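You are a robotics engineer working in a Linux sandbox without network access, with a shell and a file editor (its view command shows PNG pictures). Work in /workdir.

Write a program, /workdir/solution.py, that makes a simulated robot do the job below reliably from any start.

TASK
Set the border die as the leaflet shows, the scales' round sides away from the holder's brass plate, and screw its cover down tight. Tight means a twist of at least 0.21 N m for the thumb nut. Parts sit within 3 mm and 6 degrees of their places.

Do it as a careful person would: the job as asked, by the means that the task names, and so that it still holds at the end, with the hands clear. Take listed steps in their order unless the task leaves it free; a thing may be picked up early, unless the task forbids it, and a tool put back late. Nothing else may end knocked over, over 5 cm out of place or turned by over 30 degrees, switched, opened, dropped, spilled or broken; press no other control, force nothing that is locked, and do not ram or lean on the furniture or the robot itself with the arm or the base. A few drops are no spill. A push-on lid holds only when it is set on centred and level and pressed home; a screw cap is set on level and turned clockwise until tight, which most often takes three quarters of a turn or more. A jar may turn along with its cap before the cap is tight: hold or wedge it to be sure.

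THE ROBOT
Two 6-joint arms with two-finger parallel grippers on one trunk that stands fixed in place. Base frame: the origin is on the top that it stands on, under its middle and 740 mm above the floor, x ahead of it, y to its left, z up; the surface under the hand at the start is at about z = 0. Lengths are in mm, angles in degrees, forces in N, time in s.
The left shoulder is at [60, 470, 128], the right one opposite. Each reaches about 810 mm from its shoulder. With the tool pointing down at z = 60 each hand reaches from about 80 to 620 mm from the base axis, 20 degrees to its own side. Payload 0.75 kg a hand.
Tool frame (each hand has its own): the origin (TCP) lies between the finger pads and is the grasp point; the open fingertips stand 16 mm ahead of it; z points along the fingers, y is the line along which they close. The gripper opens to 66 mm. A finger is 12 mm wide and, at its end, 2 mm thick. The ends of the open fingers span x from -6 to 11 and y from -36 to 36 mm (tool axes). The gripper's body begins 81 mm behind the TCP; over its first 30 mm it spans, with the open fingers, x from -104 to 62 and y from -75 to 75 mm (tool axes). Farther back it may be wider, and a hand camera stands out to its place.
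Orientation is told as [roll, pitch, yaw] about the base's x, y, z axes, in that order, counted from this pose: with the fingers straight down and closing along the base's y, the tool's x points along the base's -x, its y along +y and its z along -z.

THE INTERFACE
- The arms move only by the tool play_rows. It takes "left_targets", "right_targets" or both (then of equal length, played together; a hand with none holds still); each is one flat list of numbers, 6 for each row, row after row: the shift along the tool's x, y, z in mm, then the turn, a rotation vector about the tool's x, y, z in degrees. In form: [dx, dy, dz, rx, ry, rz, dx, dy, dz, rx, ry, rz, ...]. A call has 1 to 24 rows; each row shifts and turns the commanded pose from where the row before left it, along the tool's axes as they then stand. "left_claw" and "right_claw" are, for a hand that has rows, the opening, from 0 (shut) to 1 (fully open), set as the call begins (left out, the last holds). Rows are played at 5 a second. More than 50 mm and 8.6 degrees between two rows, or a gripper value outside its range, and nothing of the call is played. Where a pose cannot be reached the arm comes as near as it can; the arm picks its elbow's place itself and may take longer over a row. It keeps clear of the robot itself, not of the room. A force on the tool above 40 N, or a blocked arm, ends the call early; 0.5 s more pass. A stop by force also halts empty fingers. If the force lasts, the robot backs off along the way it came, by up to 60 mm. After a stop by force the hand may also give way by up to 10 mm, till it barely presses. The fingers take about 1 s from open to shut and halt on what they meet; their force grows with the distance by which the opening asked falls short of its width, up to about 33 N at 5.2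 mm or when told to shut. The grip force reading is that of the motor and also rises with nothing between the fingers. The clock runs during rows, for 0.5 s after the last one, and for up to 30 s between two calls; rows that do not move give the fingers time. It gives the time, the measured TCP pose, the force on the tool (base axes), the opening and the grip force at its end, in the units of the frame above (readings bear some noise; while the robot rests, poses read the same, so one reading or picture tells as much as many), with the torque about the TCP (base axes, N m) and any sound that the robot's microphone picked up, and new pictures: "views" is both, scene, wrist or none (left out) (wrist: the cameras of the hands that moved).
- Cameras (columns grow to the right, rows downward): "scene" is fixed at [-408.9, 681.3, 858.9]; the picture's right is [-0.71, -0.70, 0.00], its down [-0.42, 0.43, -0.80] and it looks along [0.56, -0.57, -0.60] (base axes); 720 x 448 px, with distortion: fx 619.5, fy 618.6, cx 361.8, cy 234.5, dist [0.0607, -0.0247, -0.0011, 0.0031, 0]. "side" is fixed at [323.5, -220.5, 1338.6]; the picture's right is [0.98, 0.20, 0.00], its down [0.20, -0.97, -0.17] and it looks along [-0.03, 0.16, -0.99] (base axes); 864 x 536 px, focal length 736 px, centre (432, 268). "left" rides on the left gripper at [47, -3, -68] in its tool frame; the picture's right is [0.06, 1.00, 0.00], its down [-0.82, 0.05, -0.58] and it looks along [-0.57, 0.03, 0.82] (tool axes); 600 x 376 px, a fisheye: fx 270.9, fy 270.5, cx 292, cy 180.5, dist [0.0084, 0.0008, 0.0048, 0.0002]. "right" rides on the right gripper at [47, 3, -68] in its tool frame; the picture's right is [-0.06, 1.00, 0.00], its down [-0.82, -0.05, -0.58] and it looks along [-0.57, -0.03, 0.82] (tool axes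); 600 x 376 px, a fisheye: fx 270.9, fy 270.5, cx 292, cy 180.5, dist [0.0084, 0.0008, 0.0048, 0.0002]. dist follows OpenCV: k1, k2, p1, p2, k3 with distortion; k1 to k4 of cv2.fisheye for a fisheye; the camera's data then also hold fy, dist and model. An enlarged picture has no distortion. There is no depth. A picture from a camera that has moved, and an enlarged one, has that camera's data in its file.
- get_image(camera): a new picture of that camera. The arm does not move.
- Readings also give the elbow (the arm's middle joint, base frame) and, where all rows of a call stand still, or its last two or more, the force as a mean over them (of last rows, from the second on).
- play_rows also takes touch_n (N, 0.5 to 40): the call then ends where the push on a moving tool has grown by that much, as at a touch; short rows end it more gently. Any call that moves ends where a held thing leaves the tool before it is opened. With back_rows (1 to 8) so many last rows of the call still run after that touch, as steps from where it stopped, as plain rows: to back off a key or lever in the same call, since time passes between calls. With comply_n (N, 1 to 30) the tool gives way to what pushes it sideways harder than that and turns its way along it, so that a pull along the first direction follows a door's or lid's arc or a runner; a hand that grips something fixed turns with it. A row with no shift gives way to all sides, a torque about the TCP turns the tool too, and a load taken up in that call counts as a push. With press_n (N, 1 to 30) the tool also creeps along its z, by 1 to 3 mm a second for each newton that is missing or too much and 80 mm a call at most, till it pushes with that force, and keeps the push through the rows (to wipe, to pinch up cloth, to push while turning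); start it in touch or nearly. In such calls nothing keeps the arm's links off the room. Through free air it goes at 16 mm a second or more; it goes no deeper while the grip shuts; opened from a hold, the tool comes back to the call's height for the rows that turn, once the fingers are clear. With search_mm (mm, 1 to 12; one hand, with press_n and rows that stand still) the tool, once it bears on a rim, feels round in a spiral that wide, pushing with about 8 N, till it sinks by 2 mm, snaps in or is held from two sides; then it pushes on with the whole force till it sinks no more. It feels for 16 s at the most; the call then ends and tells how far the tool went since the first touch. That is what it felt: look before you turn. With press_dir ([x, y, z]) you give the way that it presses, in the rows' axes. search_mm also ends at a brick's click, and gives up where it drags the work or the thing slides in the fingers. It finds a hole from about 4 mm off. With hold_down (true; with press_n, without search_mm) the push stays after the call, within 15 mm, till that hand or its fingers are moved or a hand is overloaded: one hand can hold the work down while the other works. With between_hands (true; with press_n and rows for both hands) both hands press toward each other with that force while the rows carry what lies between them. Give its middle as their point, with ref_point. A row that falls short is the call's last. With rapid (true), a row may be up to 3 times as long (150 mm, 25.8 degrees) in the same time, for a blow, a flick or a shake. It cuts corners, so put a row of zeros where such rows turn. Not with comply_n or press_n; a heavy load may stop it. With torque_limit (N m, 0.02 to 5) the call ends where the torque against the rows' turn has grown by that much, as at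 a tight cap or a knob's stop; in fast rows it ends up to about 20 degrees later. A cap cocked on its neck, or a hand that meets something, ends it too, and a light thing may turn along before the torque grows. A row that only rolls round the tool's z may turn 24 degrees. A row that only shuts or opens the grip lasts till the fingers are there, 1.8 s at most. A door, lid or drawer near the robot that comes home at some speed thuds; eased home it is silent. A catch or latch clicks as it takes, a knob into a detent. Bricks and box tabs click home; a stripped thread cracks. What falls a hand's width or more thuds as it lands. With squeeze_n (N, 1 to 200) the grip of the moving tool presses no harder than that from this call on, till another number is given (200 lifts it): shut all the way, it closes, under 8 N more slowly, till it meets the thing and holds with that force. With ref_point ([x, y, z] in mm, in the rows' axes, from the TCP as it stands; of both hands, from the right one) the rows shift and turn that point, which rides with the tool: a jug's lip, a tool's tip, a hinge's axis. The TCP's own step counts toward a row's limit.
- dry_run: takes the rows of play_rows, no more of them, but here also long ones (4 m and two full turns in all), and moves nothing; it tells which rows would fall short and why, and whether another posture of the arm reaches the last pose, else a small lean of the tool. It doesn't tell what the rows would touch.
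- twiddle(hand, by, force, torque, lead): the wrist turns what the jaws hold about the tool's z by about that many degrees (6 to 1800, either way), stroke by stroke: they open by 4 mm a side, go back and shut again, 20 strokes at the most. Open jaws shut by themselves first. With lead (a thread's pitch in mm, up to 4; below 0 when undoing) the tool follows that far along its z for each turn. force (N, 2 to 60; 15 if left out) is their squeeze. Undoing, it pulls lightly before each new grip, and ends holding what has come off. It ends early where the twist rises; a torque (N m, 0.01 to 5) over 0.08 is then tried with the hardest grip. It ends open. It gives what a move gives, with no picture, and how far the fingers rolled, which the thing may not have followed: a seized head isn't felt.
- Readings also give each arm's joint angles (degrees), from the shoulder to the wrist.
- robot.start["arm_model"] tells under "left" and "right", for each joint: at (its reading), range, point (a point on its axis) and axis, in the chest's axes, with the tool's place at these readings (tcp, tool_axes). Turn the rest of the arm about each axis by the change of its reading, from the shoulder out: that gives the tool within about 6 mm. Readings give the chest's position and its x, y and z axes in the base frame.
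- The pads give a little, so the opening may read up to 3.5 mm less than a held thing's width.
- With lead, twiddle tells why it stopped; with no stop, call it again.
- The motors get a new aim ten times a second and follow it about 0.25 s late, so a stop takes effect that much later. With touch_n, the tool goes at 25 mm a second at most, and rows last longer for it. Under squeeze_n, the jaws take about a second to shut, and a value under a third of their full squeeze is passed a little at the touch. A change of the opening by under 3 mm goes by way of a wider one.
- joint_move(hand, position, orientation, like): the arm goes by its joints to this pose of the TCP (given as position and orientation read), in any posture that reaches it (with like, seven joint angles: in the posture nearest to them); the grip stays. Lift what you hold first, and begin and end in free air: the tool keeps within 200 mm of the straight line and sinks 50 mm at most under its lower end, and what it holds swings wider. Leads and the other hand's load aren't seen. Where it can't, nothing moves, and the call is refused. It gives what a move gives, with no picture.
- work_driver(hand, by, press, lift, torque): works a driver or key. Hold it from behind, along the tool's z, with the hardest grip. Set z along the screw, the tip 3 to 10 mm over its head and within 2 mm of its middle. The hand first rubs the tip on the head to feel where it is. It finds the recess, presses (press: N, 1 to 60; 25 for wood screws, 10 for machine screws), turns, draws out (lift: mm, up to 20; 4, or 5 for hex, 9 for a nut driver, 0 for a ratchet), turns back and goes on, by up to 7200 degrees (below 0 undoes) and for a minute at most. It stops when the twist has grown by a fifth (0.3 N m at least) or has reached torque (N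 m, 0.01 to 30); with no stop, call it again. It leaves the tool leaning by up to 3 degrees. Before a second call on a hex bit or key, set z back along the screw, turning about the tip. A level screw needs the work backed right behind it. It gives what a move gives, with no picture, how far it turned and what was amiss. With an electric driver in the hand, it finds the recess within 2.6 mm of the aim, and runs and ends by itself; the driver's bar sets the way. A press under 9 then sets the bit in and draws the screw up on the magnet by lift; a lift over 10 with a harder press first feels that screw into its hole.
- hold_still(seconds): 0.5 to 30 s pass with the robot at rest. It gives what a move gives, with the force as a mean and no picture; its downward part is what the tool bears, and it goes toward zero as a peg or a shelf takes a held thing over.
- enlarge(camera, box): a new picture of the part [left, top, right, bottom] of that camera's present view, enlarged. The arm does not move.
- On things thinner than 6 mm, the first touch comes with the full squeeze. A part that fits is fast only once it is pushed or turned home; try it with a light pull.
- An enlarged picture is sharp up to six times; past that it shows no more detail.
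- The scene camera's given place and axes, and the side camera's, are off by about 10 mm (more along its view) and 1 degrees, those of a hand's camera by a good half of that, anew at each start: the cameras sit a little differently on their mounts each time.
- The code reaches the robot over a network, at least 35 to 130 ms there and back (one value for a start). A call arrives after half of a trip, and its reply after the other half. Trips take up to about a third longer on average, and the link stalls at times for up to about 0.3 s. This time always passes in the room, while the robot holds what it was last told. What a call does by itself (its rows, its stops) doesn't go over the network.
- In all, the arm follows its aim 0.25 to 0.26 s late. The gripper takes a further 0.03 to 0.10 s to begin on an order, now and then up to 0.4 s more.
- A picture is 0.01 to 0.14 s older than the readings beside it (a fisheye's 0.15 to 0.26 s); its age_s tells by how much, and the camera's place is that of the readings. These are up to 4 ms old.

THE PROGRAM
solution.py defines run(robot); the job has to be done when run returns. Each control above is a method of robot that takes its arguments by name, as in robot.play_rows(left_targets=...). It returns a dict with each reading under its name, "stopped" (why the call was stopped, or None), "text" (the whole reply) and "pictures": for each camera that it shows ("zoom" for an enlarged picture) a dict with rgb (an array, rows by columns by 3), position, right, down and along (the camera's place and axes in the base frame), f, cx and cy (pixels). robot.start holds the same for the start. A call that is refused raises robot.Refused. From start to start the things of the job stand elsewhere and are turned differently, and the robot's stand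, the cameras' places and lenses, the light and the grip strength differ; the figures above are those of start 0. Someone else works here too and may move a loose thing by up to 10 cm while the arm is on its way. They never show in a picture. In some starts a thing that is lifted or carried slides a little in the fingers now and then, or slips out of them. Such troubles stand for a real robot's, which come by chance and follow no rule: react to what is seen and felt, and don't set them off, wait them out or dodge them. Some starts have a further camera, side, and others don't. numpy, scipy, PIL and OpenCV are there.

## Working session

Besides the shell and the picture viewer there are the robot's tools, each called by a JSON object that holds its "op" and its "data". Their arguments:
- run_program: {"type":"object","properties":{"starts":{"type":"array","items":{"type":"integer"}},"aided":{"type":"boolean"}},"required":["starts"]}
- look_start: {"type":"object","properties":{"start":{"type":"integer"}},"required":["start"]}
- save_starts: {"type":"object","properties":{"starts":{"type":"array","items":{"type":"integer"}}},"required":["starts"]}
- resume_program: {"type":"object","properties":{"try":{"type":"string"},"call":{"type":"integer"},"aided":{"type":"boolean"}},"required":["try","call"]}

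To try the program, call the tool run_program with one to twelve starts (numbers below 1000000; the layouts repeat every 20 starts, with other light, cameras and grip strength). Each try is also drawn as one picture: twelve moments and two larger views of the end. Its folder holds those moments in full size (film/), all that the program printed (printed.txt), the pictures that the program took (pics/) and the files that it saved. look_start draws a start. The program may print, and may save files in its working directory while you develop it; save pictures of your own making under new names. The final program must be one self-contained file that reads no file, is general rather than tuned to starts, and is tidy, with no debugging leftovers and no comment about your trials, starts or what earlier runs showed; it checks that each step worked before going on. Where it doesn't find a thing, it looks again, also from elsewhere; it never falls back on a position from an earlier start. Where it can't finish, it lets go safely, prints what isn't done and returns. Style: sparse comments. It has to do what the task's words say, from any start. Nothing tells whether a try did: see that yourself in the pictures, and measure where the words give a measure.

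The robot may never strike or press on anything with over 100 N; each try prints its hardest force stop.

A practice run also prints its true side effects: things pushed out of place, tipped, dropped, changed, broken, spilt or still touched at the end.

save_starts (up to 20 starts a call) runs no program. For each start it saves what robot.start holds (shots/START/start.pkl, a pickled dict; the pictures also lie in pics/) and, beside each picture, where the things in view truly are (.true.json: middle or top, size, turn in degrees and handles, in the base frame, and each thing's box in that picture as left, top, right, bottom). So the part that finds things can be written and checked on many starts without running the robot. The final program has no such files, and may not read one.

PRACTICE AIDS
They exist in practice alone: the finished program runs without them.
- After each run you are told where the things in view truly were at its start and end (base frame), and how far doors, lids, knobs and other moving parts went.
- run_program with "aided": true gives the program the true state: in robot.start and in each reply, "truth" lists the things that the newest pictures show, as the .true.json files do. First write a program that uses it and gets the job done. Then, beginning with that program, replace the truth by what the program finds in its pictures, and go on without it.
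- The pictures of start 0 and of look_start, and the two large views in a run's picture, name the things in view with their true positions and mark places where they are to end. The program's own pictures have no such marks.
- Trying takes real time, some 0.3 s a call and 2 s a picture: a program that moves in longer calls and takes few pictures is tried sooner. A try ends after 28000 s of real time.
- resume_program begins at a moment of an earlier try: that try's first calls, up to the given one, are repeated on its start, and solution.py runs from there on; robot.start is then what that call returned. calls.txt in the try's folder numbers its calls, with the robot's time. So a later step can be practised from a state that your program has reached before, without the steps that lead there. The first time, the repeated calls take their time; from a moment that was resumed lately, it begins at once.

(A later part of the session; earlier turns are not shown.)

```bash
cd /workdir; cat src/p2.py
```

```text
# ---------------------------------------------------------------- pictures

HUES = {"red": (-2, 15, 0.45), "yellow": (52, 11, 0.58), "green": (130, 40, 0.3), "blue": (218, 26, 0.3)}


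class View:
    """A pinhole picture. `pose` is the camera's; fits work on poses of parts in the camera's frame."""

    def __init__(self, rgb, f, centre, camera, free=None):
        self.rgb, self.f, self.centre, self.pose = rgb, f, np.array(centre, float), camera
        self.free = np.ones(rgb.shape[:2], np.uint8) if free is None else free

    @cached_property
    def tone(self):
        return cv2.GaussianBlur(np.log(self.rgb.astype(np.float32) + 25), (0, 0), 0.8)

    @cached_property
    def grain(self):
        """Each pixel's edge direction, doubled, with a length that saturates for a clear edge."""
        gx, gy = cv2.Sobel(self.tone, -1, 1, 0) / 8, cv2.Sobel(self.tone, -1, 0, 1) / 8
        xx, yy, xy = (gx * gx).sum(2), (gy * gy).sum(2), (gx * gy).sum(2)
        field = np.dstack([xx - yy, 2 * xy]) * (self.free / (xx + yy + 0.05 ** 2))[..., None]
        return cv2.GaussianBlur(field.astype(np.float32), (0, 0), 1.0)

    @cached_property
    def hsv(self):
        return cv2.cvtColor(cv2.GaussianBlur(self.rgb.astype(np.float32), (0, 0), 0.7) + 2, cv2.COLOR_RGB2HSV)

    def pixel(self, X):
        return X[..., :2] / np.maximum(X[..., 2:], 1) * self.f + self.centre

    def project(self, X):
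        return self.pixel(apply(inv(self.pose), X))

    def ray(self, u):
        d = (np.asarray(u, float) - self.centre) / self.f
        return unit(np.concatenate([d, np.ones(d.shape[:-1] + (1,))], -1) @ self.pose[:3, :3].T)

    def on_plane(self, u, z):
        d = self.ray(u)
        return self.pose[:3, 3] + d * (z - self.pose[2, 3]) / np.minimum(d[..., 2:], -0.05)

    def shows(self, u, margin=3):
        h, w = self.free.shape
        x, y = np.clip(u, 0, [w - 1, h - 1]).astype(int).T
        return (u > margin).all(-1) & (u < [w - 1 - margin, h - 1 - margin]).all(-1) & (self.free[y, x] > 0)

    def mask_fingers(self, mount, width):
        for side in (-1, 1):
            points = finger_outline(width, side)
            points = np.r_[points, [points[-1] + [0, 150 * side, 0], points[0] + [0, 150 * side, 0]]]
            outline = np.round(self.pixel(apply(inv(mount), points))).astype(np.int32)
            cv2.fillPoly(self.free, [outline], 0)
            cv2.polylines(self.free, [outline], True, 0, 9)

    def from_above(self, z, scale, half):
        """The picture as a camera at the same place, looking straight down, would take it."""
        camera = pose(self.pose[:3, 3], DOWN)
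        f, n = scale * (camera[2, 3] - z), int(2 * half * scale)
        K = np.array([[self.f, 0, self.centre[0]], [0, self.f, self.centre[1]], [0, 0, 1]])
        H = K @ self.pose[:3, :3].T @ DOWN @ inv([[f, 0, n / 2], [0, f, n / 2], [0, 0, 1]])
        rgb = cv2.GaussianBlur(self.rgb, (0, 0), max(0.3, 0.5 * self.f / f))
        rgb = cv2.warpPerspective(rgb, H, (n, n), flags=cv2.INTER_LINEAR | cv2.WARP_INVERSE_MAP)
        free = cv2.warpPerspective(self.free, H, (n, n), flags=cv2.INTER_NEAREST | cv2.WARP_INVERSE_MAP)
        free[np.tensordot(H[2, 1::-1], np.indices((n, n)), 1) + H[2, 2] < 0.1] = 0
        return View(rgb, f, (n / 2, n / 2), camera, cv2.erode(free, np.ones((7, 7))))

    def samples(self, shape, T, others=(), anywhere=False):
        t, eye = shape.table, inv(T)[:3, 3]
        first, second = (((eye - t[:, :3]) * t[:, k:k + 3]).sum(1) > 0 for k in (6, 9))
        t = t[np.where(t[:, 13] > 0, first != second, first | second)]
        X = apply(T, t[:, :3])
        t = t[(X[:, 2] > 20) & (anywhere | self.shows(self.pixel(X)))]
        t = t[~hidden(shape.solids, eye, t[:, :3], -0.15)]
        for other, place in others:
            t = t[~hidden(other.solids, inv(place)[:3, 3], apply(inv(place) @ T, t[:, :3]), 0.8)]
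        return t

    def lines(self, t, T):
        X = apply(T, t[:, :3])
        u = self.pixel(X)
        d = unit(self.pixel(X + 0.1 * t[:, 3:6] @ T[:3, :3].T) - u)
        return X, u, d, np.c_[-d[:, 1], d[:, 0]]

    def scores(self, t, T, span):
        """How well edge samples agree with the picture, for shifts of up to `span` pixels."""
        if len(t) < 10:
            return np.zeros((2 * span + 1, 2 * span + 1), np.float32)
        _, u, _, n = self.lines(t, T)
        u = np.round(u).astype(int)
        low, size = u.min(0), np.ptp(u, axis=0) + 1
        pattern = np.zeros((size[1], size[0], 2), np.float32)
        doubled = np.c_[n[:, 0] ** 2 - n[:, 1] ** 2, 2 * n[:, 0] * n[:, 1]]
        np.add.at(pattern, tuple((u - low).T[::-1]), doubled * t[:, 12:13] / t[:, 12].sum())
        move = np.array([[1, 0, span - low[0]], [0, 1, span - low[1]]], float)
        field = cv2.warpAffine(self.grain, move, tuple(size + 2 * span), flags=cv2.INTER_NEAREST)
        return cv2.matchTemplate(field, pattern, cv2.TM_CCORR)

    def shifted(self, shape, T, pixels):
        return shift(*(pixels * apply(T, shape.table[:, :3].mean(0))[2] / self.f)) @ T

    def slide(self, shape, T, span, others=()):
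        """The best score within `span` pixels, and the pose shifted there."""
        _, best, _, at = cv2.minMaxLoc(self.scores(self.samples(shape, T, others), T, span))
        return best, self.shifted(shape, T, np.array(at) - span)

    def match(self, t, T, reach):
        """For each sample, the offset to the nearest clear edge across it and that edge's strength."""
        X, u, d, n = self.lines(t, T)
        k = np.arange(-int(2.5 * reach) - 3, int(2.5 * reach) + 4.0)
        profile = sum(cv2.remap(self.tone, ((u + j * d)[:, None] + k[:, None] * n[:, None]).astype(np.float32),
                                None, cv2.INTER_LINEAR, borderMode=cv2.BORDER_REPLICATE) for j in (-2, 0, 2)) / 3
        g, k = norm(profile[:, 2:] - profile[:, :-2], axis=2), k[2:-2]
        a, b, c = g[:, :-2], g[:, 1:-1], g[:, 2:]
        strength = b ** 2 / (b ** 2 + 0.08 ** 2) * ((b >= a) & (b >= c))
        i = (strength * (1 + 0.25 * np.minimum(b, 1)) * np.exp(-0.5 * (k / (1.5 * reach)) ** 2)).argmax(1)
        a, b, c, strength = (v[np.arange(len(i)), i] for v in (a, b, c, strength))
        return X, n, k[i] + np.clip(0.5 * (a - c) / np.minimum(a - 2 * b + c, -1e-6), -0.5, 0.5), strength

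    def fit(self, shape, T, prior, reaches=(6, 4, 3, 2, 1.5, 1, 1), others=(), expected=None):
        """Returns the fitted pose, the share of edges that were found, and the fit's own weights."""
        expected = T if expected is None else expected
        quality, H = 0.0, np.zeros((6, 6))
        for reach in reaches:
            t = self.samples(shape, T, others)
            if len(t) < 12:
                return T, 0.0, np.zeros((6, 6))
            X, n, off, strength = self.match(t, T, reach)
            G = np.c_[n, -(n * X[:, :2]).sum(1) / X[:, 2]] * (self.f / X[:, 2:]) @ T[:3, :3]
            J = np.c_[G, np.cross(t[:, :3], G)]
            w = t[:, 12] * strength / (1 + (off / (0.7 * reach)) ** 2) / (4 * reach)
            H = (J.T * w) @ J
            T = T @ twist(np.linalg.solve(H + prior, J.T @ (w * off) + prior @ untwist(inv(T) @ expected)))
            quality = (t[:, 12] * strength * (abs(off) < 1.5)).sum() / t[:, 12].sum()
        return T, quality, H

    def in_sight(self, shape, T, others):
        """The share of a shape's edges that nothing hides."""
        return len(self.samples(shape, T, others)) / (len(self.samples(shape, T, anywhere=True)) + 1)

    def colour(self, X):
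        """The median colour at points given in the camera's frame."""
        u = self.pixel(X)
        x, y = np.round(u[self.shows(u, 1)]).astype(int).T
        return np.median(self.rgb[y, x], axis=0) + 1 if len(x) else np.ones(3)

    @cached_property
    def painted(self):
        h, s, v = cv2.split(self.hsv)
        return {kind: ((abs((h - hue + 180) % 360 - 180) < leeway) & (s > vivid) & (v > 28)) * self.free
                for kind, (hue, leeway, vivid) in HUES.items()}

    def patches(self, kind):
        """Convex outlines of the patches that have a die's colour."""
        mask = cv2.morphologyEx(self.painted[kind], cv2.MORPH_CLOSE, np.ones((3, 3)))
        outlines = cv2.findContours(cv2.medianBlur(mask, 3), cv2.RETR_EXTERNAL, cv2.CHAIN_APPROX_SIMPLE)[0]
        return [cv2.convexHull(c).astype(np.float32) for c in outlines if cv2.contourArea(c) > 40]

    def paint(self, kind, T, others=()):
        """How well the head's colour and the white emblem agree with a die's pose."""
        spots, eye = SPOTS[kind], inv(T)[:3, 3]
        X = apply(T, spots[:, :3])
        weight = ((unit(eye - spots[:, :3]) * spots[:, 3:6]).sum(1) - 0.2).clip(0) * self.shows(self.pixel(X))
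        weight *= ~hidden(SHAPES[kind].solids[:1], eye, spots[:, :3], 0.5)
        for other, place in others:
            weight *= ~hidden(other.solids, inv(place)[:3, 3], apply(inv(place), X), 0.8)
        x, y = np.round(self.pixel(X[weight > 0])).astype(int).T
        weight, white = weight[weight > 0], spots[weight > 0, 6] > 0
        right = (self.painted[kind][y, x] > 0) != white
        return np.prod([(weight[k] @ right[k] + prior) / (weight[k].sum() + prior + 1e-3)
                        for k, prior in ((white, 4), (~white, 0))])

    def spin(self, kind, T, others=()):
        """Of a red die's four quarter turns, the one that puts x along the scale's round side."""
        turns = [T @ turn(k * np.pi / 2 * EZ) for k in range(4 if kind == "red" else 1)]
        return max(turns, key=lambda T: self.paint(kind, T, others))

    def overlap(self, X, outline):
        hull = cv2.convexHull(self.pixel(X).astype(np.float32))
        common = cv2.intersectConvexConvex(hull, outline)[0]
        return common / (cv2.contourArea(hull) + cv2.contourArea(outline) - common)

    def sweep(self, shape, z, turns, scale, tiles=1, peaks=1, count=3, near=None):
        """Poses (best first) at which the shape may rest on height z, turned in one of the given ways."""
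        above, half = self.from_above(z + 20, scale, 330), 280 / tiles
        span, found = int(half * scale) + 2, []
        middles = above.pose[:2, 3] + (2 * np.array(list(np.ndindex(tiles, tiles))) + 1 - tiles) * half
        for middle in middles if near is None else [near[:2]]:
            for R in turns:
                T = inv(above.pose) @ pose([*middle, z - lowest(shape, R)], R)
                scores = above.scores(above.samples(shape, T, anywhere=True), T, span)
                for _ in range(peaks):
                    _, best, _, at = cv2.minMaxLoc(scores)
                    found.append((best, above.pose @ above.shifted(shape, T, np.array(at) - span)))
                    cv2.circle(scores, at, int(15 * scale), 0, -1)
        kept = []
        for best, T in sorted(found, key=lambda f: -f[0]):
            if best > 0.1 and len(kept) < count and sum(norm(T[:3, 3] - K[:3, 3]) < 25 for K in kept) < 3:
                kept.append(T)
        return [inv(self.pose) @ T for T in kept]
```

```bash
cd /workdir; cat src/p3.py
```

```text
# ---------------------------------------------------------------- arms

class Trouble(Exception):
    """A step did not work; the caller may try it anew."""


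class Arm:
    """One arm. Joint angles here are true ones: the readings plus the calibrated offsets."""

    JOINTS = [0, 1, 3, 4, 5, 6]
    RAISE = np.array([0, -1, 0, 0, 1, 0])

    def __init__(self, robot, name):
        self.robot, self.name, self.side = robot, name, 1 if name == "left" else -1
        start = robot.start
        model, chest = start["arm_model"][name], np.array(start["chest position"], float)
        self.zero, self.limits = (np.array(model[key])[self.JOINTS] * DEG for key in ("at", "range"))
        self.pivots = np.array(model["point"])[self.JOINTS] + chest
        self.axes = unit(np.array(model["axis"])[self.JOINTS])
        self.tool = pose(model["tcp"] + chest, squared(np.transpose(model["tool_axes"])))
        self.offset, self.sag, self.gains = np.zeros(6), np.zeros(6), np.ones(3)
        self.lag = np.array([0.3, 0.75, 0.3, 0.1, 0.2, 0.2]) * DEG  # how far friction holds a joint off its aim
        self.note(start)
        self.aim, self.synced = self.read, False
        self.given_mount = inv(self.fk(self.read)) @ self.camera_of(start["pictures"][name])
        self.mount = self.finger_mount = self.given_mount

    @staticmethod
    def camera_of(picture):
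        return pose(picture["position"], squared(np.transpose([picture[k] for k in ("right", "down", "along")])))

    def chain(self, q):
        R, t, axes, pivots = np.eye(3), np.zeros(3), [], []
        for axis, pivot, angle in zip(self.axes, self.pivots, q - self.zero):
            axes.append(R @ axis)
            pivots.append(R @ pivot + t)
            R = R @ rot(axis * angle)
            t = pivots[-1] - R @ pivot
        return pose(t, R) @ self.tool, np.array(axes), np.array(pivots)

    def fk(self, q):
        return self.chain(q)[0]

    def solve(self, T, q):
        for _ in range(25):
            now, axes, pivots = self.chain(q)
            error = np.r_[T[:3, 3] - now[:3, 3], 200 * rotvec(T[:3, :3] @ now[:3, :3].T)]
            if abs(error).max() < 0.01:
                return q
            J = np.c_[np.cross(axes, now[:3, 3] - pivots), 200 * axes]
            step = np.linalg.solve(J @ J.T + 10 * np.eye(6), J @ error)
            q = q + step / max(1, abs(step).max() / 0.5)
        return None

    def ik(self, T):
        """Joint angles for a pose, or None where it lies too near the arm's limits."""
        wrist = apply(T, [0, 0, -200]) - self.pivots[1]
        if norm(wrist) > 599:
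            return None
        q = np.array([np.arctan2(-self.side * wrist[1], wrist[0]), 0.5, 1.1, 0, 1.5, 0])
        q[5] = rotvec(self.fk(q)[:3, :3].T @ T[:3, :3]) @ self.tool[:3, :3].T @ self.axes[5]
        q = self.solve(T, q)
        if q is None:
            return None
        q = (q + np.pi) % (2 * np.pi) - np.pi
        read = q - self.offset
        inside = (read > self.limits[:, 0] + 4 * DEG).all() and (read < self.limits[:, 1] - 4 * DEG).all()
        return q if inside and read[2] > 16 * DEG and read[4] > 12 * DEG else None

    def note(self, reply):
        self.reply = reply
        angles = Rotation.from_euler("xyz", reply[self.name + "_orientation"], degrees=True)
        guess = np.array(reply[self.name + "_joint angles"])[self.JOINTS] * DEG
        q = self.solve(pose(reply[self.name + "_position"], angles.as_matrix() @ DOWN), guess)
        self.read = guess if q is None else q
        self.width = reply[self.name + "_width"]
        return reply

    @property
    def q(self):
        return self.read + self.offset

    @property
    def pose(self):
        return self.fk(self.q)

    def play(self, aims, claw=None, **options):
        """Plays the rows that take the commanded joints through `aims`; returns why it stopped, if it did."""
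        for first in range(0, len(aims), 24):
            poses = [self.fk(q) for q in [self.aim, *aims[first:first + 24]]]
            rows = [untwist(inv(a) @ b) / [1, 1, 1, DEG, DEG, DEG] for a, b in zip(poses, poses[1:])]
            call = {self.name + "_targets": np.round(rows, 5).ravel().tolist(), **options}
            if claw is not None:
                call[self.name + "_claw"] = float(np.clip(claw / 66, 0, 1))
            self.note(self.robot.play_rows(**call))
            self.aim = aims[first:first + 24][-1]
            stopped = self.reply["stopped"]
            if stopped or "press_n" in options:
                self.aim, self.synced = self.read - self.sag, False
            if stopped and "left the tool" in stopped:
                raise Trouble("a part slipped out of the fingers")
            if stopped:
                return stopped
        return None

    def steps(self, path, mm):
        """Commanded joints, a row apart, along true joint angles; each joint is led by its lag."""
        aims, last = [self.aim], self.q
        for q in path:
            lead = self.lag * np.tanh((q - last) / (0.2 * self.lag))
            start, goal, last = aims[-1], q - self.offset - self.sag + lead, q
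            poses = [self.fk(start + (goal - start) * k / 6) for k in range(7)]
            d = np.array([untwist(inv(a) @ b) for a, b in zip(poses, poses[1:])])
            n = int(6 * max(norm(d[:, :3], axis=1).max() / mm, norm(d[:, 3:], axis=1).max() / (7.5 * DEG))) + 1
            aims += [start + (goal - start) * (k + 1) / n for k in range(n)]
        return aims[1:]

    def follow(self, path, mm=35, learn=0.5, **options):
        aims, rest = self.steps(path, mm), path[-1] - self.offset - self.sag
        stopped = self.play(aims + [aims[-1]] * 2 + [(aims[-1] + rest) / 2, rest, rest], **options)
        if not stopped:
            self.sag = self.sag + learn * (self.q - path[-1])
        return stopped

    def line(self, goal, start=None):
        """Joint angles along a straight way."""
        start = self.pose if start is None else start
        d, path = untwist(inv(start) @ goal), [self.q]
        n = int(max(norm(d[:3]) / 12, norm(d[3:]) / (6 * DEG))) + 1
        for k in range(n):
            path.append(self.solve(start @ twist(d * (k + 1) / n), path[-1]))
            if path[-1] is None:
                raise Trouble("a pose is out of reach")
        return path[1:]

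    def settle(self, goal, across, along=2.0, point=(0, 0, 0), rounds=6):
        """Corrects the pose in free air until a point of the tool is near enough to its place."""
        for _ in range(rounds):
            error = apply(self.pose, point) - apply(goal, point)
            log("   settle", error, rotvec(self.pose[:3, :3] @ goal[:3, :3].T) / DEG)
            if norm(error[:2]) < across and abs(error[2]) < along and norm(untwist(inv(goal) @ self.pose)[3:]) < 0.5 * DEG:
                break
            self.follow(self.line(goal), 10)

    def sync(self):
        """Gives the robot's aim outright, since a stop or a push leaves it at a place that is not told."""
        T, like, self.synced = self.fk(self.aim), np.insert(self.aim, 2, 0) / DEG, True
        angles = Rotation.from_matrix(T[:3, :3] @ DOWN).as_euler("xyz", degrees=True)
        self.note(self.robot.joint_move(hand=self.name, position=T[:3, 3].tolist(), orientation=angles.tolist(),
                                        like=like.tolist()))

    def measure_friction(self):
        self.sync()
        centre, behind = self.aim, []
        for sign in (1, -1, 1, -1):
            self.play([centre + sign * 1.8 * DEG * k for k in (0, 0.3, 0.55, 0.75, 0.9, 1, 1, 1)])
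            behind.append(self.aim - self.read)
        self.sag = -np.mean(behind, axis=0)
        self.lag = (self.lag + 2 * np.clip([1, -1, 1, -1] @ np.array(behind) / 4, 0.1 * DEG, 1.6 * DEG)) / 3
        log("friction", self.name, np.array(behind) / DEG, self.sag / DEG, self.lag / DEG)

    def grip(self, width):
        self.play([self.aim] * 2, claw=width)

    def press(self, force, rows=3, **options):
        """Pushes straight down."""
        return self.play([self.aim] * rows, press_n=force, press_dir=(-self.pose[2, :3]).tolist(), **options)

    def raised(self, q, height):
        """The posture with the hand lifted by the shoulder."""
        q = q + self.RAISE * max(height, 0) / max(norm((self.fk(q)[:3, 3] - self.pivots[1])[:2]), 250)
        return np.clip(q, *(self.limits.T + self.offset + [[4 * DEG], [-4 * DEG]]))

    def picture(self, box, masked=True):
        picture = self.robot.enlarge(camera=self.name, box=list(box))["pictures"]["zoom"]
        read = self.solve(self.camera_of(picture) @ inv(self.given_mount), self.read)
        self.read = self.read if read is None else read
        view = View((picture["rgb"] * self.gains).astype(np.uint8), picture["f"],
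                    (picture["cx"] - 0.5, picture["cy"] - 0.5), self.pose @ self.mount)
        view.arm, view.read = self, self.read
        if masked:
            view.mask_fingers(self.mount, self.width)
        return view


def calibrate(arms, sightings, holder):
    """Fits the arms' joint offsets and camera mounts, and the holder's place, to sightings of the holder."""
    size = 12 * len(arms) + 4
    each = np.r_[np.array([1.2, 1.5, 1.5, 2.5, 2.0, 2.0]) * DEG, [0.5] * 3, [0.25 * DEG] * 3]
    prior = 1 / np.r_[np.tile(each, len(arms)), 300, 300, 0.7, 3] ** 2
    for round_ in range(4):
        now = np.concatenate([np.r_[a.offset, untwist(a.mount @ inv(a.finger_mount))] for a in arms]
                             + [[0, 0, holder[2, 3] - BOARD_TOP, 0]])
        H, g = np.diag(prior), -prior * now
        for arm, read, seen, weights in sightings:
            tool, axes, pivots = arm.chain(read + arm.offset)
            place = tool @ arm.mount @ seen
            error = untwist(inv(place) @ holder)
            axes, pivots = np.r_[axes, tool[:3, :3].T], np.r_[pivots, [tool[:3, 3]] * 3]
            turns = np.c_[np.cross(axes, place[:3, 3] - pivots), axes]
            J, k = np.zeros((size, 6)), 12 * arms.index(arm)
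            J[k:k + 6], J[k + 6:k + 9, :3], J[k + 9:k + 12] = turns[:6], tool[:3, :3].T, turns[6:]
            J[-4:-1, :3], J[-1, 5] = -np.eye(3), -1
            J = (J.reshape(size, 2, 3) @ place[:3, :3]).reshape(size, 6)
            W = inv(inv(weights / 4 + spread(30, 10)) + inv(spread(0.6, 0.15)))
            if round_ > 1:
                W /= 1 + error @ W @ error / 25
            H, g = H + J @ W @ J.T, g + J @ W @ error
        step = np.linalg.solve(H, g)
        for arm, d in zip(arms, step[:-4].reshape(-1, 12)):
            arm.offset, arm.mount = arm.offset + d[:6], twist(d[6:]) @ arm.mount
        holder = shift(*step[-4:-1]) @ holder @ turn(step[-1] * EZ)
    return holder
```

```bash
cd /workdir; cat src/p6.py; cat dev/hook.py dev/x4.py
```

```text
# ---------------------------------------------------------------- the job

class Job:
    def __init__(self, robot):
        self.robot, self.scene, self.sightings = robot, Scene(), []
        self.arms = [Arm(robot, "left"), Arm(robot, "right")]
        self.out = list(self.arms)  # the arms that are not parked

    # ------------------------------------------------------------ getting about

    def travel(self, arm, goal, load=None, held=None, claw=None):
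        """Takes the lowest way to a posture that keeps the hand and its load clear of all things."""
        for other in [a for a in self.out if a is not arm]:
            self.park(other)
        self.out = [arm]
        self.go(arm, goal, load, held, claw)

    def park(self, arm):
        self.go(arm, arm.ik(pose([290, 420 * arm.side, 270], DOWN)), claw=66)
        self.out = [a for a in self.out if a is not arm]

    def go(self, arm, goal, load=None, held=None, claw=None):
        if goal is None:
            raise Trouble("a pose is out of reach")
        if not arm.synced:
            arm.sync()
        points, solids = hand_points(max(arm.width, claw or 0)), self.scene.obstacles(without=load)
        if load is not None:
            points = np.r_[points, apply(held, load.shape.table[::3, :3])]

        def gap(q):
            return clearance(solids, apply(arm.fk(q), points))

        def shortfall(path):
            legs = list(zip([arm.q, *path], path))
            wanted = min(gap(arm.q), 20) - 2, 18, min(gap(goal), 20) - 2
            return max(min(wanted[0] + 60 * t * (k > 0) + 99 * (k > 1), wanted[1],
                           wanted[2] + 60 * (1 - t) * (k < len(legs) - 1) + 99 * (k < len(legs) - 2))
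                       - gap(a + (b - a) * t) for k, (a, b) in enumerate(legs)
                       for t in np.linspace(0, 1, int(abs(b - a).max() / (4 * DEG)) + 3)[1:])

        ends = [(q, apply(arm.fk(q), points)[:, 2].min()) for q in (arm.q, goal)]
        paths = [[arm.raised(q, height - z) for q, z in ends] + [goal] for height in (0, 50, 70, 90, 110, 140, 180)]
        paths += [[p[0], arm.ik(pose([230, 250 * arm.side, 240], DOWN)), *p[1:]] for p in paths[2::2]]
        path = next((p for p in paths if shortfall(p) <= 0), None) or min(paths, key=shortfall)
        log("  go", arm.name, [i for i, p in enumerate(paths) if p is path], shortfall(path), arm.fk(goal)[:3, 3])
        if arm.follow(path, 35 if load is None else 25, claw=claw):
            raise Trouble("the arm met something on its way")

    def vantage(self, arm, point, distance, yaw=0.0, lean=(0, 0)):
        """Joint angles from which the camera sees a point just above the fingertips."""
        outward, solids = unit((point - arm.pivots[1]) * [1, 1, 0]), self.scene.obstacles()
        ways = [(extra, spin) for extra in (0, 8, 16, 24, 32) for spin in (0, 20, -20, 45, -45, 90, -90, 180)]
        for extra, spin in sorted(ways, key=lambda w: w[0] + abs(w[1]) / 2):
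            R = rot(np.cross(outward, EZ) * extra * DEG) @ rot([*lean, 0]) @ rot((yaw + spin * DEG) * EZ) @ DOWN
            T = pose(point - R @ (arm.mount[:3, 3] + [-0.03 * distance, 0, distance]), R)
            q = arm.ik(T)
            if q is not None and clearance(solids, apply(T, hand_points(66))) > 15:
                return q
        return None

    def look_from(self, arm, q, box=WIDE):
        self.travel(arm, q, claw=66)
        return arm.picture(box)

    # ------------------------------------------------------------ calibration

    def find_mount(self, arm):
        """Where the camera really sits, from its view of the open fingers."""
        view, fingers = arm.picture(WHOLE, masked=False), finger_shape(arm.width)
        given = inv(arm.given_mount)
        tries = sorted((view.slide(fingers, shift(z=z) @ given, 70) for z in range(-18, 19, 2)), key=lambda s: -s[0])
        fits = [view.fit(fingers, T, spread(8, 0.6), expected=given) for _, T in tries[:3]]
        T, quality, _ = max(fits, key=lambda f: f[1])
        log("mount", arm.name, quality, inv(T)[:3, 3])
        if quality > 0.7:
            arm.mount = arm.finger_mount = inv(T)
        return quality > 0.7

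    def calibrate_arm(self, arm):
        scene, mounted, seen = self.scene, False, None
        for x, y in ((300, 70), (320, 0), (240, 140), (380, 180), (220, 0), (300, 260)):
            self.travel(arm, self.vantage(arm, np.array([x, y * arm.side, 30]), 250), claw=66)
            mounted = mounted or self.find_mount(arm)
            view = arm.picture(WIDE)
            seen = scene.search_holder(view) if mounted else None
            if seen:
                break
        if not seen:
            raise Trouble("the holder was not found")
        board = view.colour(apply(seen[0], [[x, y, 0] for x in (-60, -45, 45, 60) for y in range(-110, 111, 20)]))
        arm.gains = BOARD_COLOUR / board / (BOARD_COLOUR / board).max()
        if scene.holder is None:
            scene.holder = level(view.pose @ seen[0])
        self.sight(view, seen)
        for y, distance, yaw, lean in ((20, 200, 25, (0, 0)), (30, 160, -50, (0, 14)), (40, 150, -10, (-16, -12)),
                                       (10, 190, 60, (10, -18)), (30, 150, 95, (0, 0))):
            point = apply(scene.holder, [0, y * arm.side, RIM])
            q = self.vantage(arm, point, distance, yaw * DEG, np.array(lean) * [arm.side, 1] * DEG)
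            if q is not None:
                view = self.look_from(arm, q, WIDE if distance < 170 else MIDDLE)
                self.sight(view, scene.track_holder(view, 30) or scene.search_holder(view))

    def sight(self, view, seen):
        if seen:
            self.sightings.append((view.arm, view.read, *seen))
            self.scene.holder = calibrate(self.arms, self.sightings, self.scene.holder)

    # ------------------------------------------------------------ finding the parts

    def survey(self):
        """Looks the bench over until all loose parts are found, or no view is left."""
        scene, views = self.scene, []
        for spots, distance, yaw in ((((390, 70), (215, 70), (215, 240), (405, 240)), 270, 0),
                                     (((440, 130), (300, 30), (150, 30), (140, 200), (300, 330), (460, 350)), 230, 30),
                                     (((450, 40), (330, 160), (130, 120), (130, 340), (300, 450)), 230, -40)):
            for arm in sorted(self.arms, key=lambda a: a not in self.out):
                for x, y in spots:
                    point = np.array([x, y * arm.side + np.clip(scene.holder[1, 3], -70, 70), 20])
                    q = self.vantage(arm, point, distance, yaw * arm.side * DEG)
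                    if q is not None:
                        views.append(self.look_from(arm, q))
                        keep("survey", vdump(views[-1]))
            self.locate_holder(min(views, key=lambda v: norm(v.project(scene.holder[:3, 3]) - [300, 200])), strict=False)
            if scene.board is None:
                scene.map_out(views)
            missing = scene.take_stock(views)
            if not missing:
                return
            log("missing", missing)

    def locate_holder(self, view, load=(), strict=True):
        """The holder's pose as this view has it."""
        seen = self.scene.track_holder(view, 12, load) or self.scene.search_holder(view, load)
        if seen:
            log("  holder", untwist(inv(self.scene.holder) @ view.pose @ seen[0]) / [1, 1, 1, DEG, DEG, DEG])
            self.scene.move_holder(level(view.pose @ seen[0]))
        elif strict:
            raise Trouble("the holder is not where it was")
        return self.scene.holder

    def look_at(self, arm, part):
        """Takes a close look at a loose part and corrects its pose."""
        scene = self.scene
        found = scene.find(arm.picture(WIDE if part.kind == "cover" else MIDDLE), part.kind, part.middle)
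        found = [p for p in found if p.quality > LEAST.get(part.kind, 0.7) - 0.1 and not any(
            norm(p.middle - other.middle) < min(15, norm(p.middle - part.middle)) for other in scene.parts)]
        if not found:
            raise Trouble(f"the {part.kind} part is not where it was")
        best = max(found, key=lambda p: p.quality - norm(p.middle - part.middle) / 300)
        log("  look", part.kind, best.quality, best.middle - part.middle, tilt(best.pose) / DEG, heading(best.pose) / DEG)
        part.pose = best.pose

    # ------------------------------------------------------------ handling

    def in_hand(self, arm, part, held, view=None, leeway=4):
        """The part's pose in the tool's frame, as the camera sees it now; None if it is not there."""
        view = view or arm.picture(WIDE if part.kind == "cover" else NEAR)
        expected = inv(arm.mount) @ held
        scale, fits = view.f / apply(expected, part.shape.middle)[2], []
        for lean in (0, 7, -7, 15, -15, 25, -25):
            start = inv(arm.mount) @ shift(3, 0, 9) @ turn(lean * DEG * EY) @ shift(-3, 0, -9) @ held
            _, T = view.slide(part.shape, start, int(leeway * scale))
            T, quality, _ = view.fit(part.shape, T, spread(3, 4), np.r_[reaches(scale), 1])
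            if part.kind in HUES:
                quality = np.sqrt(quality * view.paint(part.kind, T))
            fits.append((quality - abs(lean) / 300, T))
            if quality > (0.85 if part.kind in HUES else 0.72):
                break
        quality, T = max(fits, key=lambda f: f[0])
        log("  held", quality, len(fits), untwist(arm.mount @ T @ inv(held)) / [1, 1, 1, DEG, DEG, DEG])
        return arm.mount @ T if quality > 0.45 else None

    def approach(self, part, goals):
        """Plans a move and brings the hand to its standoff, looking and planning anew until the two agree."""
        for looks in range(5):
            move = Planner(self.scene, self.arms, part, goals).best()
            log("plan", part.kind, move.arm.name, move.cost, move.grip.lean, move.final, move.target[:3, 3], tilt(move.target) / DEG)
            standoff = part.pose @ move.grip.pose @ shift(z=-STANDOFF)
            way = untwist(inv(move.arm.pose) @ standoff)
            if looks and norm(way[:3]) < 35 and norm(way[3:]) < 20 * DEG:
                return move
            self.travel(move.arm, move.arm.ik(standoff), claw=move.grip.width + 24)
            self.look_at(move.arm, part)
        raise Trouble(f"the {part.kind} part looks different from every side")

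    def pick(self, arm, part, grip):
        """Grips the part and lifts it; returns its pose in the tool's frame."""
        tool = part.pose @ grip.pose
        arm.follow(arm.line(tool @ shift(z=-32)), 12, claw=grip.width + 13)
        arm.settle(tool @ shift(z=-32), 2.0, 3.0)
        arm.follow(arm.line(tool), 8, touch_n=8)
        if norm(arm.pose[:3, 3] - tool[:3, 3]) > 7:
            raise Trouble("the fingers met something on the way to a part")
        for _ in range(2):
            arm.settle(tool, 0.7 if grip.final and part.kind == "nut" else 1.5, 1.5)
            held = self.in_hand(arm, part, inv(arm.pose) @ part.pose)
            if held is None:
                raise Trouble(f"the {part.kind} part is not between the fingers")
            error = apply(arm.pose @ held, part.shape.middle) - part.middle
            part.pose = shift(*error) @ part.pose
            tool = part.pose @ grip.pose
            if norm(error) < 1.2:
                break
        arm.grip(0)
        log("  grip", arm.width, arm.reply[arm.name + "_gripper_force"])
        if not -4.5 < arm.width - grip.width < 3:
            raise Trouble(f"the {part.kind} part was not gripped squarely")
        held = inv(arm.pose) @ part.pose
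        held[1, 3] -= apply(held, grip.pose[:3, 3])[1]
        arm.follow(arm.line(shift(z=30) @ arm.pose), 10, learn=1)
        return self.check_hold(arm, part, held)

    def check_hold(self, arm, part, held, view=None):
        held = self.in_hand(arm, part, held, view) if arm.width > GRIPS[part.kind][0].width - 5 else None
        if held is None:
            raise Trouble(f"the {part.kind} part is not in the fingers")
        return held

    def release(self, arm, room=14):
        arm.grip(min(arm.width + room, 66))
        arm.follow(arm.line(arm.pose @ shift(z=-STANDOFF + 4)), 10, learn=0)

    def set_down(self, arm, part, held, target):
        self.travel(arm, arm.ik(shift(z=28) @ target @ inv(held)), part, held)
        held = self.check_hold(arm, part, held)
        arm.follow(arm.line(shift(z=7) @ target @ inv(held)), 8)
        arm.settle(shift(z=7) @ target @ inv(held), 3.0, 3.0)
        for _ in range(3):
            arm.press(3, 7)
            log("  down", untwist(inv(target) @ arm.pose @ held) / [1, 1, 1, DEG, DEG, DEG])
            if apply(arm.pose @ held, part.shape.middle)[2] < apply(target, part.shape.middle)[2] + 2:
                break
        part.pose = Part(part.kind, arm.pose @ held, 1).pose
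        self.release(arm)

    def bring(self, kind, place, turns):
        """Fetches a part until it hangs over its place; returns the arm, the part, its hold and its goal."""
        scene = self.scene
        goals = [scene.holder @ place @ turn(a * DEG * EZ) for a in turns]
        loose = [p for p in scene.parts if p.kind == kind and p.place is None]
        if not loose:
            raise Trouble(f"no {kind} part was found")
        part = min(loose, key=lambda p: norm(p.middle - goals[0][:3, 3]))
        for _ in range(5):
            move = self.approach(part, goals)
            held = self.pick(move.arm, part, move.grip)
            if move.final:
                return move.arm, part, held, inv(scene.holder) @ move.target
            self.set_down(move.arm, part, held, move.target)
        raise Trouble(f"the {kind} part could not be stood up within reach")

    def hover(self, arm, part, held, place, height, across):
        """Brings the held part to a height over its place, by the camera's view of both."""
        scene, aside = self.scene, shift(-48 * (part.kind == "cover"), 0, height + 6)
        for _ in range(3):
            before = scene.holder
            over = before @ aside @ place @ inv(held)
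            self.travel(arm, arm.ik(over), part, held)
            view = arm.picture(WIDE)
            held = self.check_hold(arm, part, held, view if part.kind == "cover" else None)
            part.pose = arm.pose @ held
            holder = self.locate_holder(view)
            if norm(apply(holder, place[:3, 3]) - apply(before, place[:3, 3])) < 12:
                break
        tool = holder @ shift(z=height) @ place @ inv(held)
        if part.kind == "cover":
            arm.follow(arm.line(shift(z=4) @ tool), 10)
        arm.settle(tool, across, 2.0, held[:3, 3], 8)
        return held

    def set_die(self, pocket):
        kind, scene = ORDER[pocket], self.scene
        arm, part, held, place = self.bring(kind, shift(0, POCKETS[pocket], POCKET_FLOOR),
                                            [0] if kind == "red" else range(0, 360, 90))
        for _ in range(4):
            held = self.hover(arm, part, held, place, RIM - POCKET_FLOOR + 4, 0.9)
            arm.press(10, search_mm=3)
            error = untwist(inv(scene.holder @ place) @ arm.pose @ held)
            log("  sunk", error / [1, 1, 1, DEG, DEG, DEG], arm.reply["text"].split("\n")[-2:])
            if error[2] < 4:
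                break
            arm.follow(arm.line(shift(z=RIM) @ arm.pose), 8, learn=0)
        else:
            raise Trouble(f"the {kind} die did not go into its pocket")
        self.release(arm)
        self.verify(arm, part, place)

    def verify(self, arm, part, place):
        view = arm.picture(WIDE)
        part.place = place
        part.pose = self.scene.holder @ place
        expected = inv(view.pose) @ self.locate_holder(view) @ place
        others = self.scene.occluders(view, part.middle, part.kind)
        _, T = view.slide(part.shape, expected, 8, others)
        T, quality, _ = view.fit(part.shape, T, spread(4, 3), others=others)
        error = untwist(inv(expected) @ T)
        log("set", part.kind, quality, error / [1, 1, 1, DEG, DEG, DEG], view.paint(part.kind, T, others) if part.kind in HUES else "")

    def set_cover(self):
        scene = self.scene
        arm, part, held, place = self.bring("cover", shift(z=POCKET_FLOOR + SHOULDER), (0, 180))
        held = self.hover(arm, part, held, place, STUD_TOP - place[2, 3] + 4, 0.7)
        arm.picture(WIDE)
        arm.press(8, search_mm=3)
        error = untwist(inv(scene.holder @ place) @ arm.pose @ held)
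        log("  sunk", error / [1, 1, 1, DEG, DEG, DEG], arm.reply["text"].split("\n")[-2:])
        self.in_hand(arm, part, held)
        self.release(arm)
        self.verify(arm, part, place)

    def set_nut(self, stud):
        scene = self.scene
        arm, part, held, place = self.bring("nut", shift(0, STUDS[stud], POCKET_FLOOR + SHOULDER + COVER_TOP), range(0, 360, 30))
        held = self.hover(arm, part, held, place, STUD_TOP - place[2, 3] + 4, 0.7)
        log("  nut in hand", untwist(held @ turn(np.pi * EY)) / [1, 1, 1, DEG, DEG, DEG])
        arm.picture(WIDE)
        checkpoint(self, "nut%d" % stud, (self.arms.index(arm), scene.parts.index(part), held, place))
        arm.press(6, search_mm=3)
        error = untwist(inv(scene.holder @ place) @ arm.pose @ held)
        log("  sunk", error / [1, 1, 1, DEG, DEG, DEG], arm.reply["text"].split("\n")[-2:])
        arm.picture(WIDE)
        for _ in range(3):
            arm.note(self.robot.twiddle(hand=arm.name, by=1080, force=15, torque=0.3, lead=1.25))
            log("  twiddle", untwist(inv(scene.holder @ place) @ arm.pose @ held)[:3], arm.width, arm.reply["text"].split("\n")[-3:])
            arm.picture(WIDE)
            if arm.reply["stopped"]:
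                break
        arm.aim, arm.synced = arm.read - arm.sag, False
        self.release(arm, 4)
        self.verify(arm, part, place)

    def prepare(self):
        for arm in self.arms:
            self.park(arm)
            arm.measure_friction()
        for arm in self.arms:
            self.calibrate_arm(arm)
        log("calibrated", [a.offset / DEG for a in self.arms], self.scene.holder[:3, 3])
        self.survey()


import pickle as _pickle, time as _time
np.set_printoptions(precision=2, suppress=True, linewidth=200)
_LOG = []
def log(*a):
    if not _LOG: _LOG.append(open('log.txt', 'w'))
    print(*[round(float(x), 2) if isinstance(x, (float, np.floating)) else x for x in a], file=_LOG[0], flush=True)
class Log:
    def __init__(s, robot):
        s.r = robot; s.start = robot.start; s.Refused = robot.Refused; s.f = open('log.pkl', 'wb'); s.n = 0; s.put('start', {}, robot.start)
    def put(s, n, kw, r):
        r = dict(r)
        if 'pictures' in r: r['pictures'] = {c: {k: (v if k != 'rgb' else cv2.imencode('.png', v, [cv2.IMWRITE_PNG_COMPRESSION, 1])[1]) for k, v in p.items()} for c, p in r['pictures'].items()}
        _pickle.dump((n, kw, r), s.f); s.f.flush()
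    def __getattr__(s, n):
        def f(**kw):
            r = getattr(s.r, n)(**kw); s.n += 1; s.put(n, kw, r)
            if n == 'enlarge': log('  [pic %d]' % s.n)
            if r.get('stopped'): log('  [%d stopped: %s]' % (s.n, r['stopped']))
            return r
        return f
def keep(name, obj):
    with open(name + '.pkl', 'ab') as f: _pickle.dump(obj, f)
def vdump(v): return (cv2.imencode('.png', v.rgb)[1], v.f, v.centre, v.pose, np.packbits(v.free), v.arm.name, v.read, v.arm.mount, v.arm.width)
def vload(d):
    rgb = cv2.imdecode(d[0], 1); v = View(rgb, d[1], d[2], d[3], np.unpackbits(d[4])[:rgb.shape[0] * rgb.shape[1]].reshape(rgb.shape[:2])); v.hand, v.read, v.mount, v.width = d[5:]; return v
def checkpoint(job, name, extra=None):
    r = job.robot; job.robot = None
    for a in job.arms: a.robot = None; a.reply = {k: v for k, v in a.reply.items() if k not in ('pictures', 'truth')}
    import sys as _sys, types as _types
    m = _sys.modules.setdefault(Job.__module__, _types.ModuleType('x')); m.__dict__.update({k: globals()[k] for k in ('Job', 'Arm', 'Scene', 'Part', 'Shape')})
    with open('ck_%s_%d.pkl' % (name, r.n), 'wb') as f: _pickle.dump((job, extra), f)
    job.robot = r
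    for a in job.arms: a.robot = r
    log('== checkpoint', name, r.n, 'cpu', _time.process_time())
def restore(robot, path):
    import glob as _glob
    class U(_pickle.Unpickler):
        def find_class(s, m, n): return globals()[n] if n in ('Job', 'Arm', 'Scene', 'Part', 'Shape') else super().find_class(m, n)
    job, extra = U(open(_glob.glob('/workdir/runs/' + path)[0], 'rb')).load(); job.robot = robot
    for a in job.arms: a.robot = robot
    for p in job.scene.parts: p.shape = SHAPES[p.kind]
    return job, extra
def run(robot):
    robot=Log(robot); job=Job(robot); job.prepare(); checkpoint(job,'ready')
    steps=[(job.set_die,k) for k in range(6)]+[(job.set_cover,)]+[(job.set_nut,k) for k in range(2)]
    for k,(f,*a) in enumerate(steps):
        for tries in range(3):
            try: f(*a); break
            except Trouble as e:
                log('TROUBLE',e)
                for arm in job.out: job.release(arm)
                job.survey()
        checkpoint(job,'step%d'%k)
    for a in job.arms: job.park(a)
```

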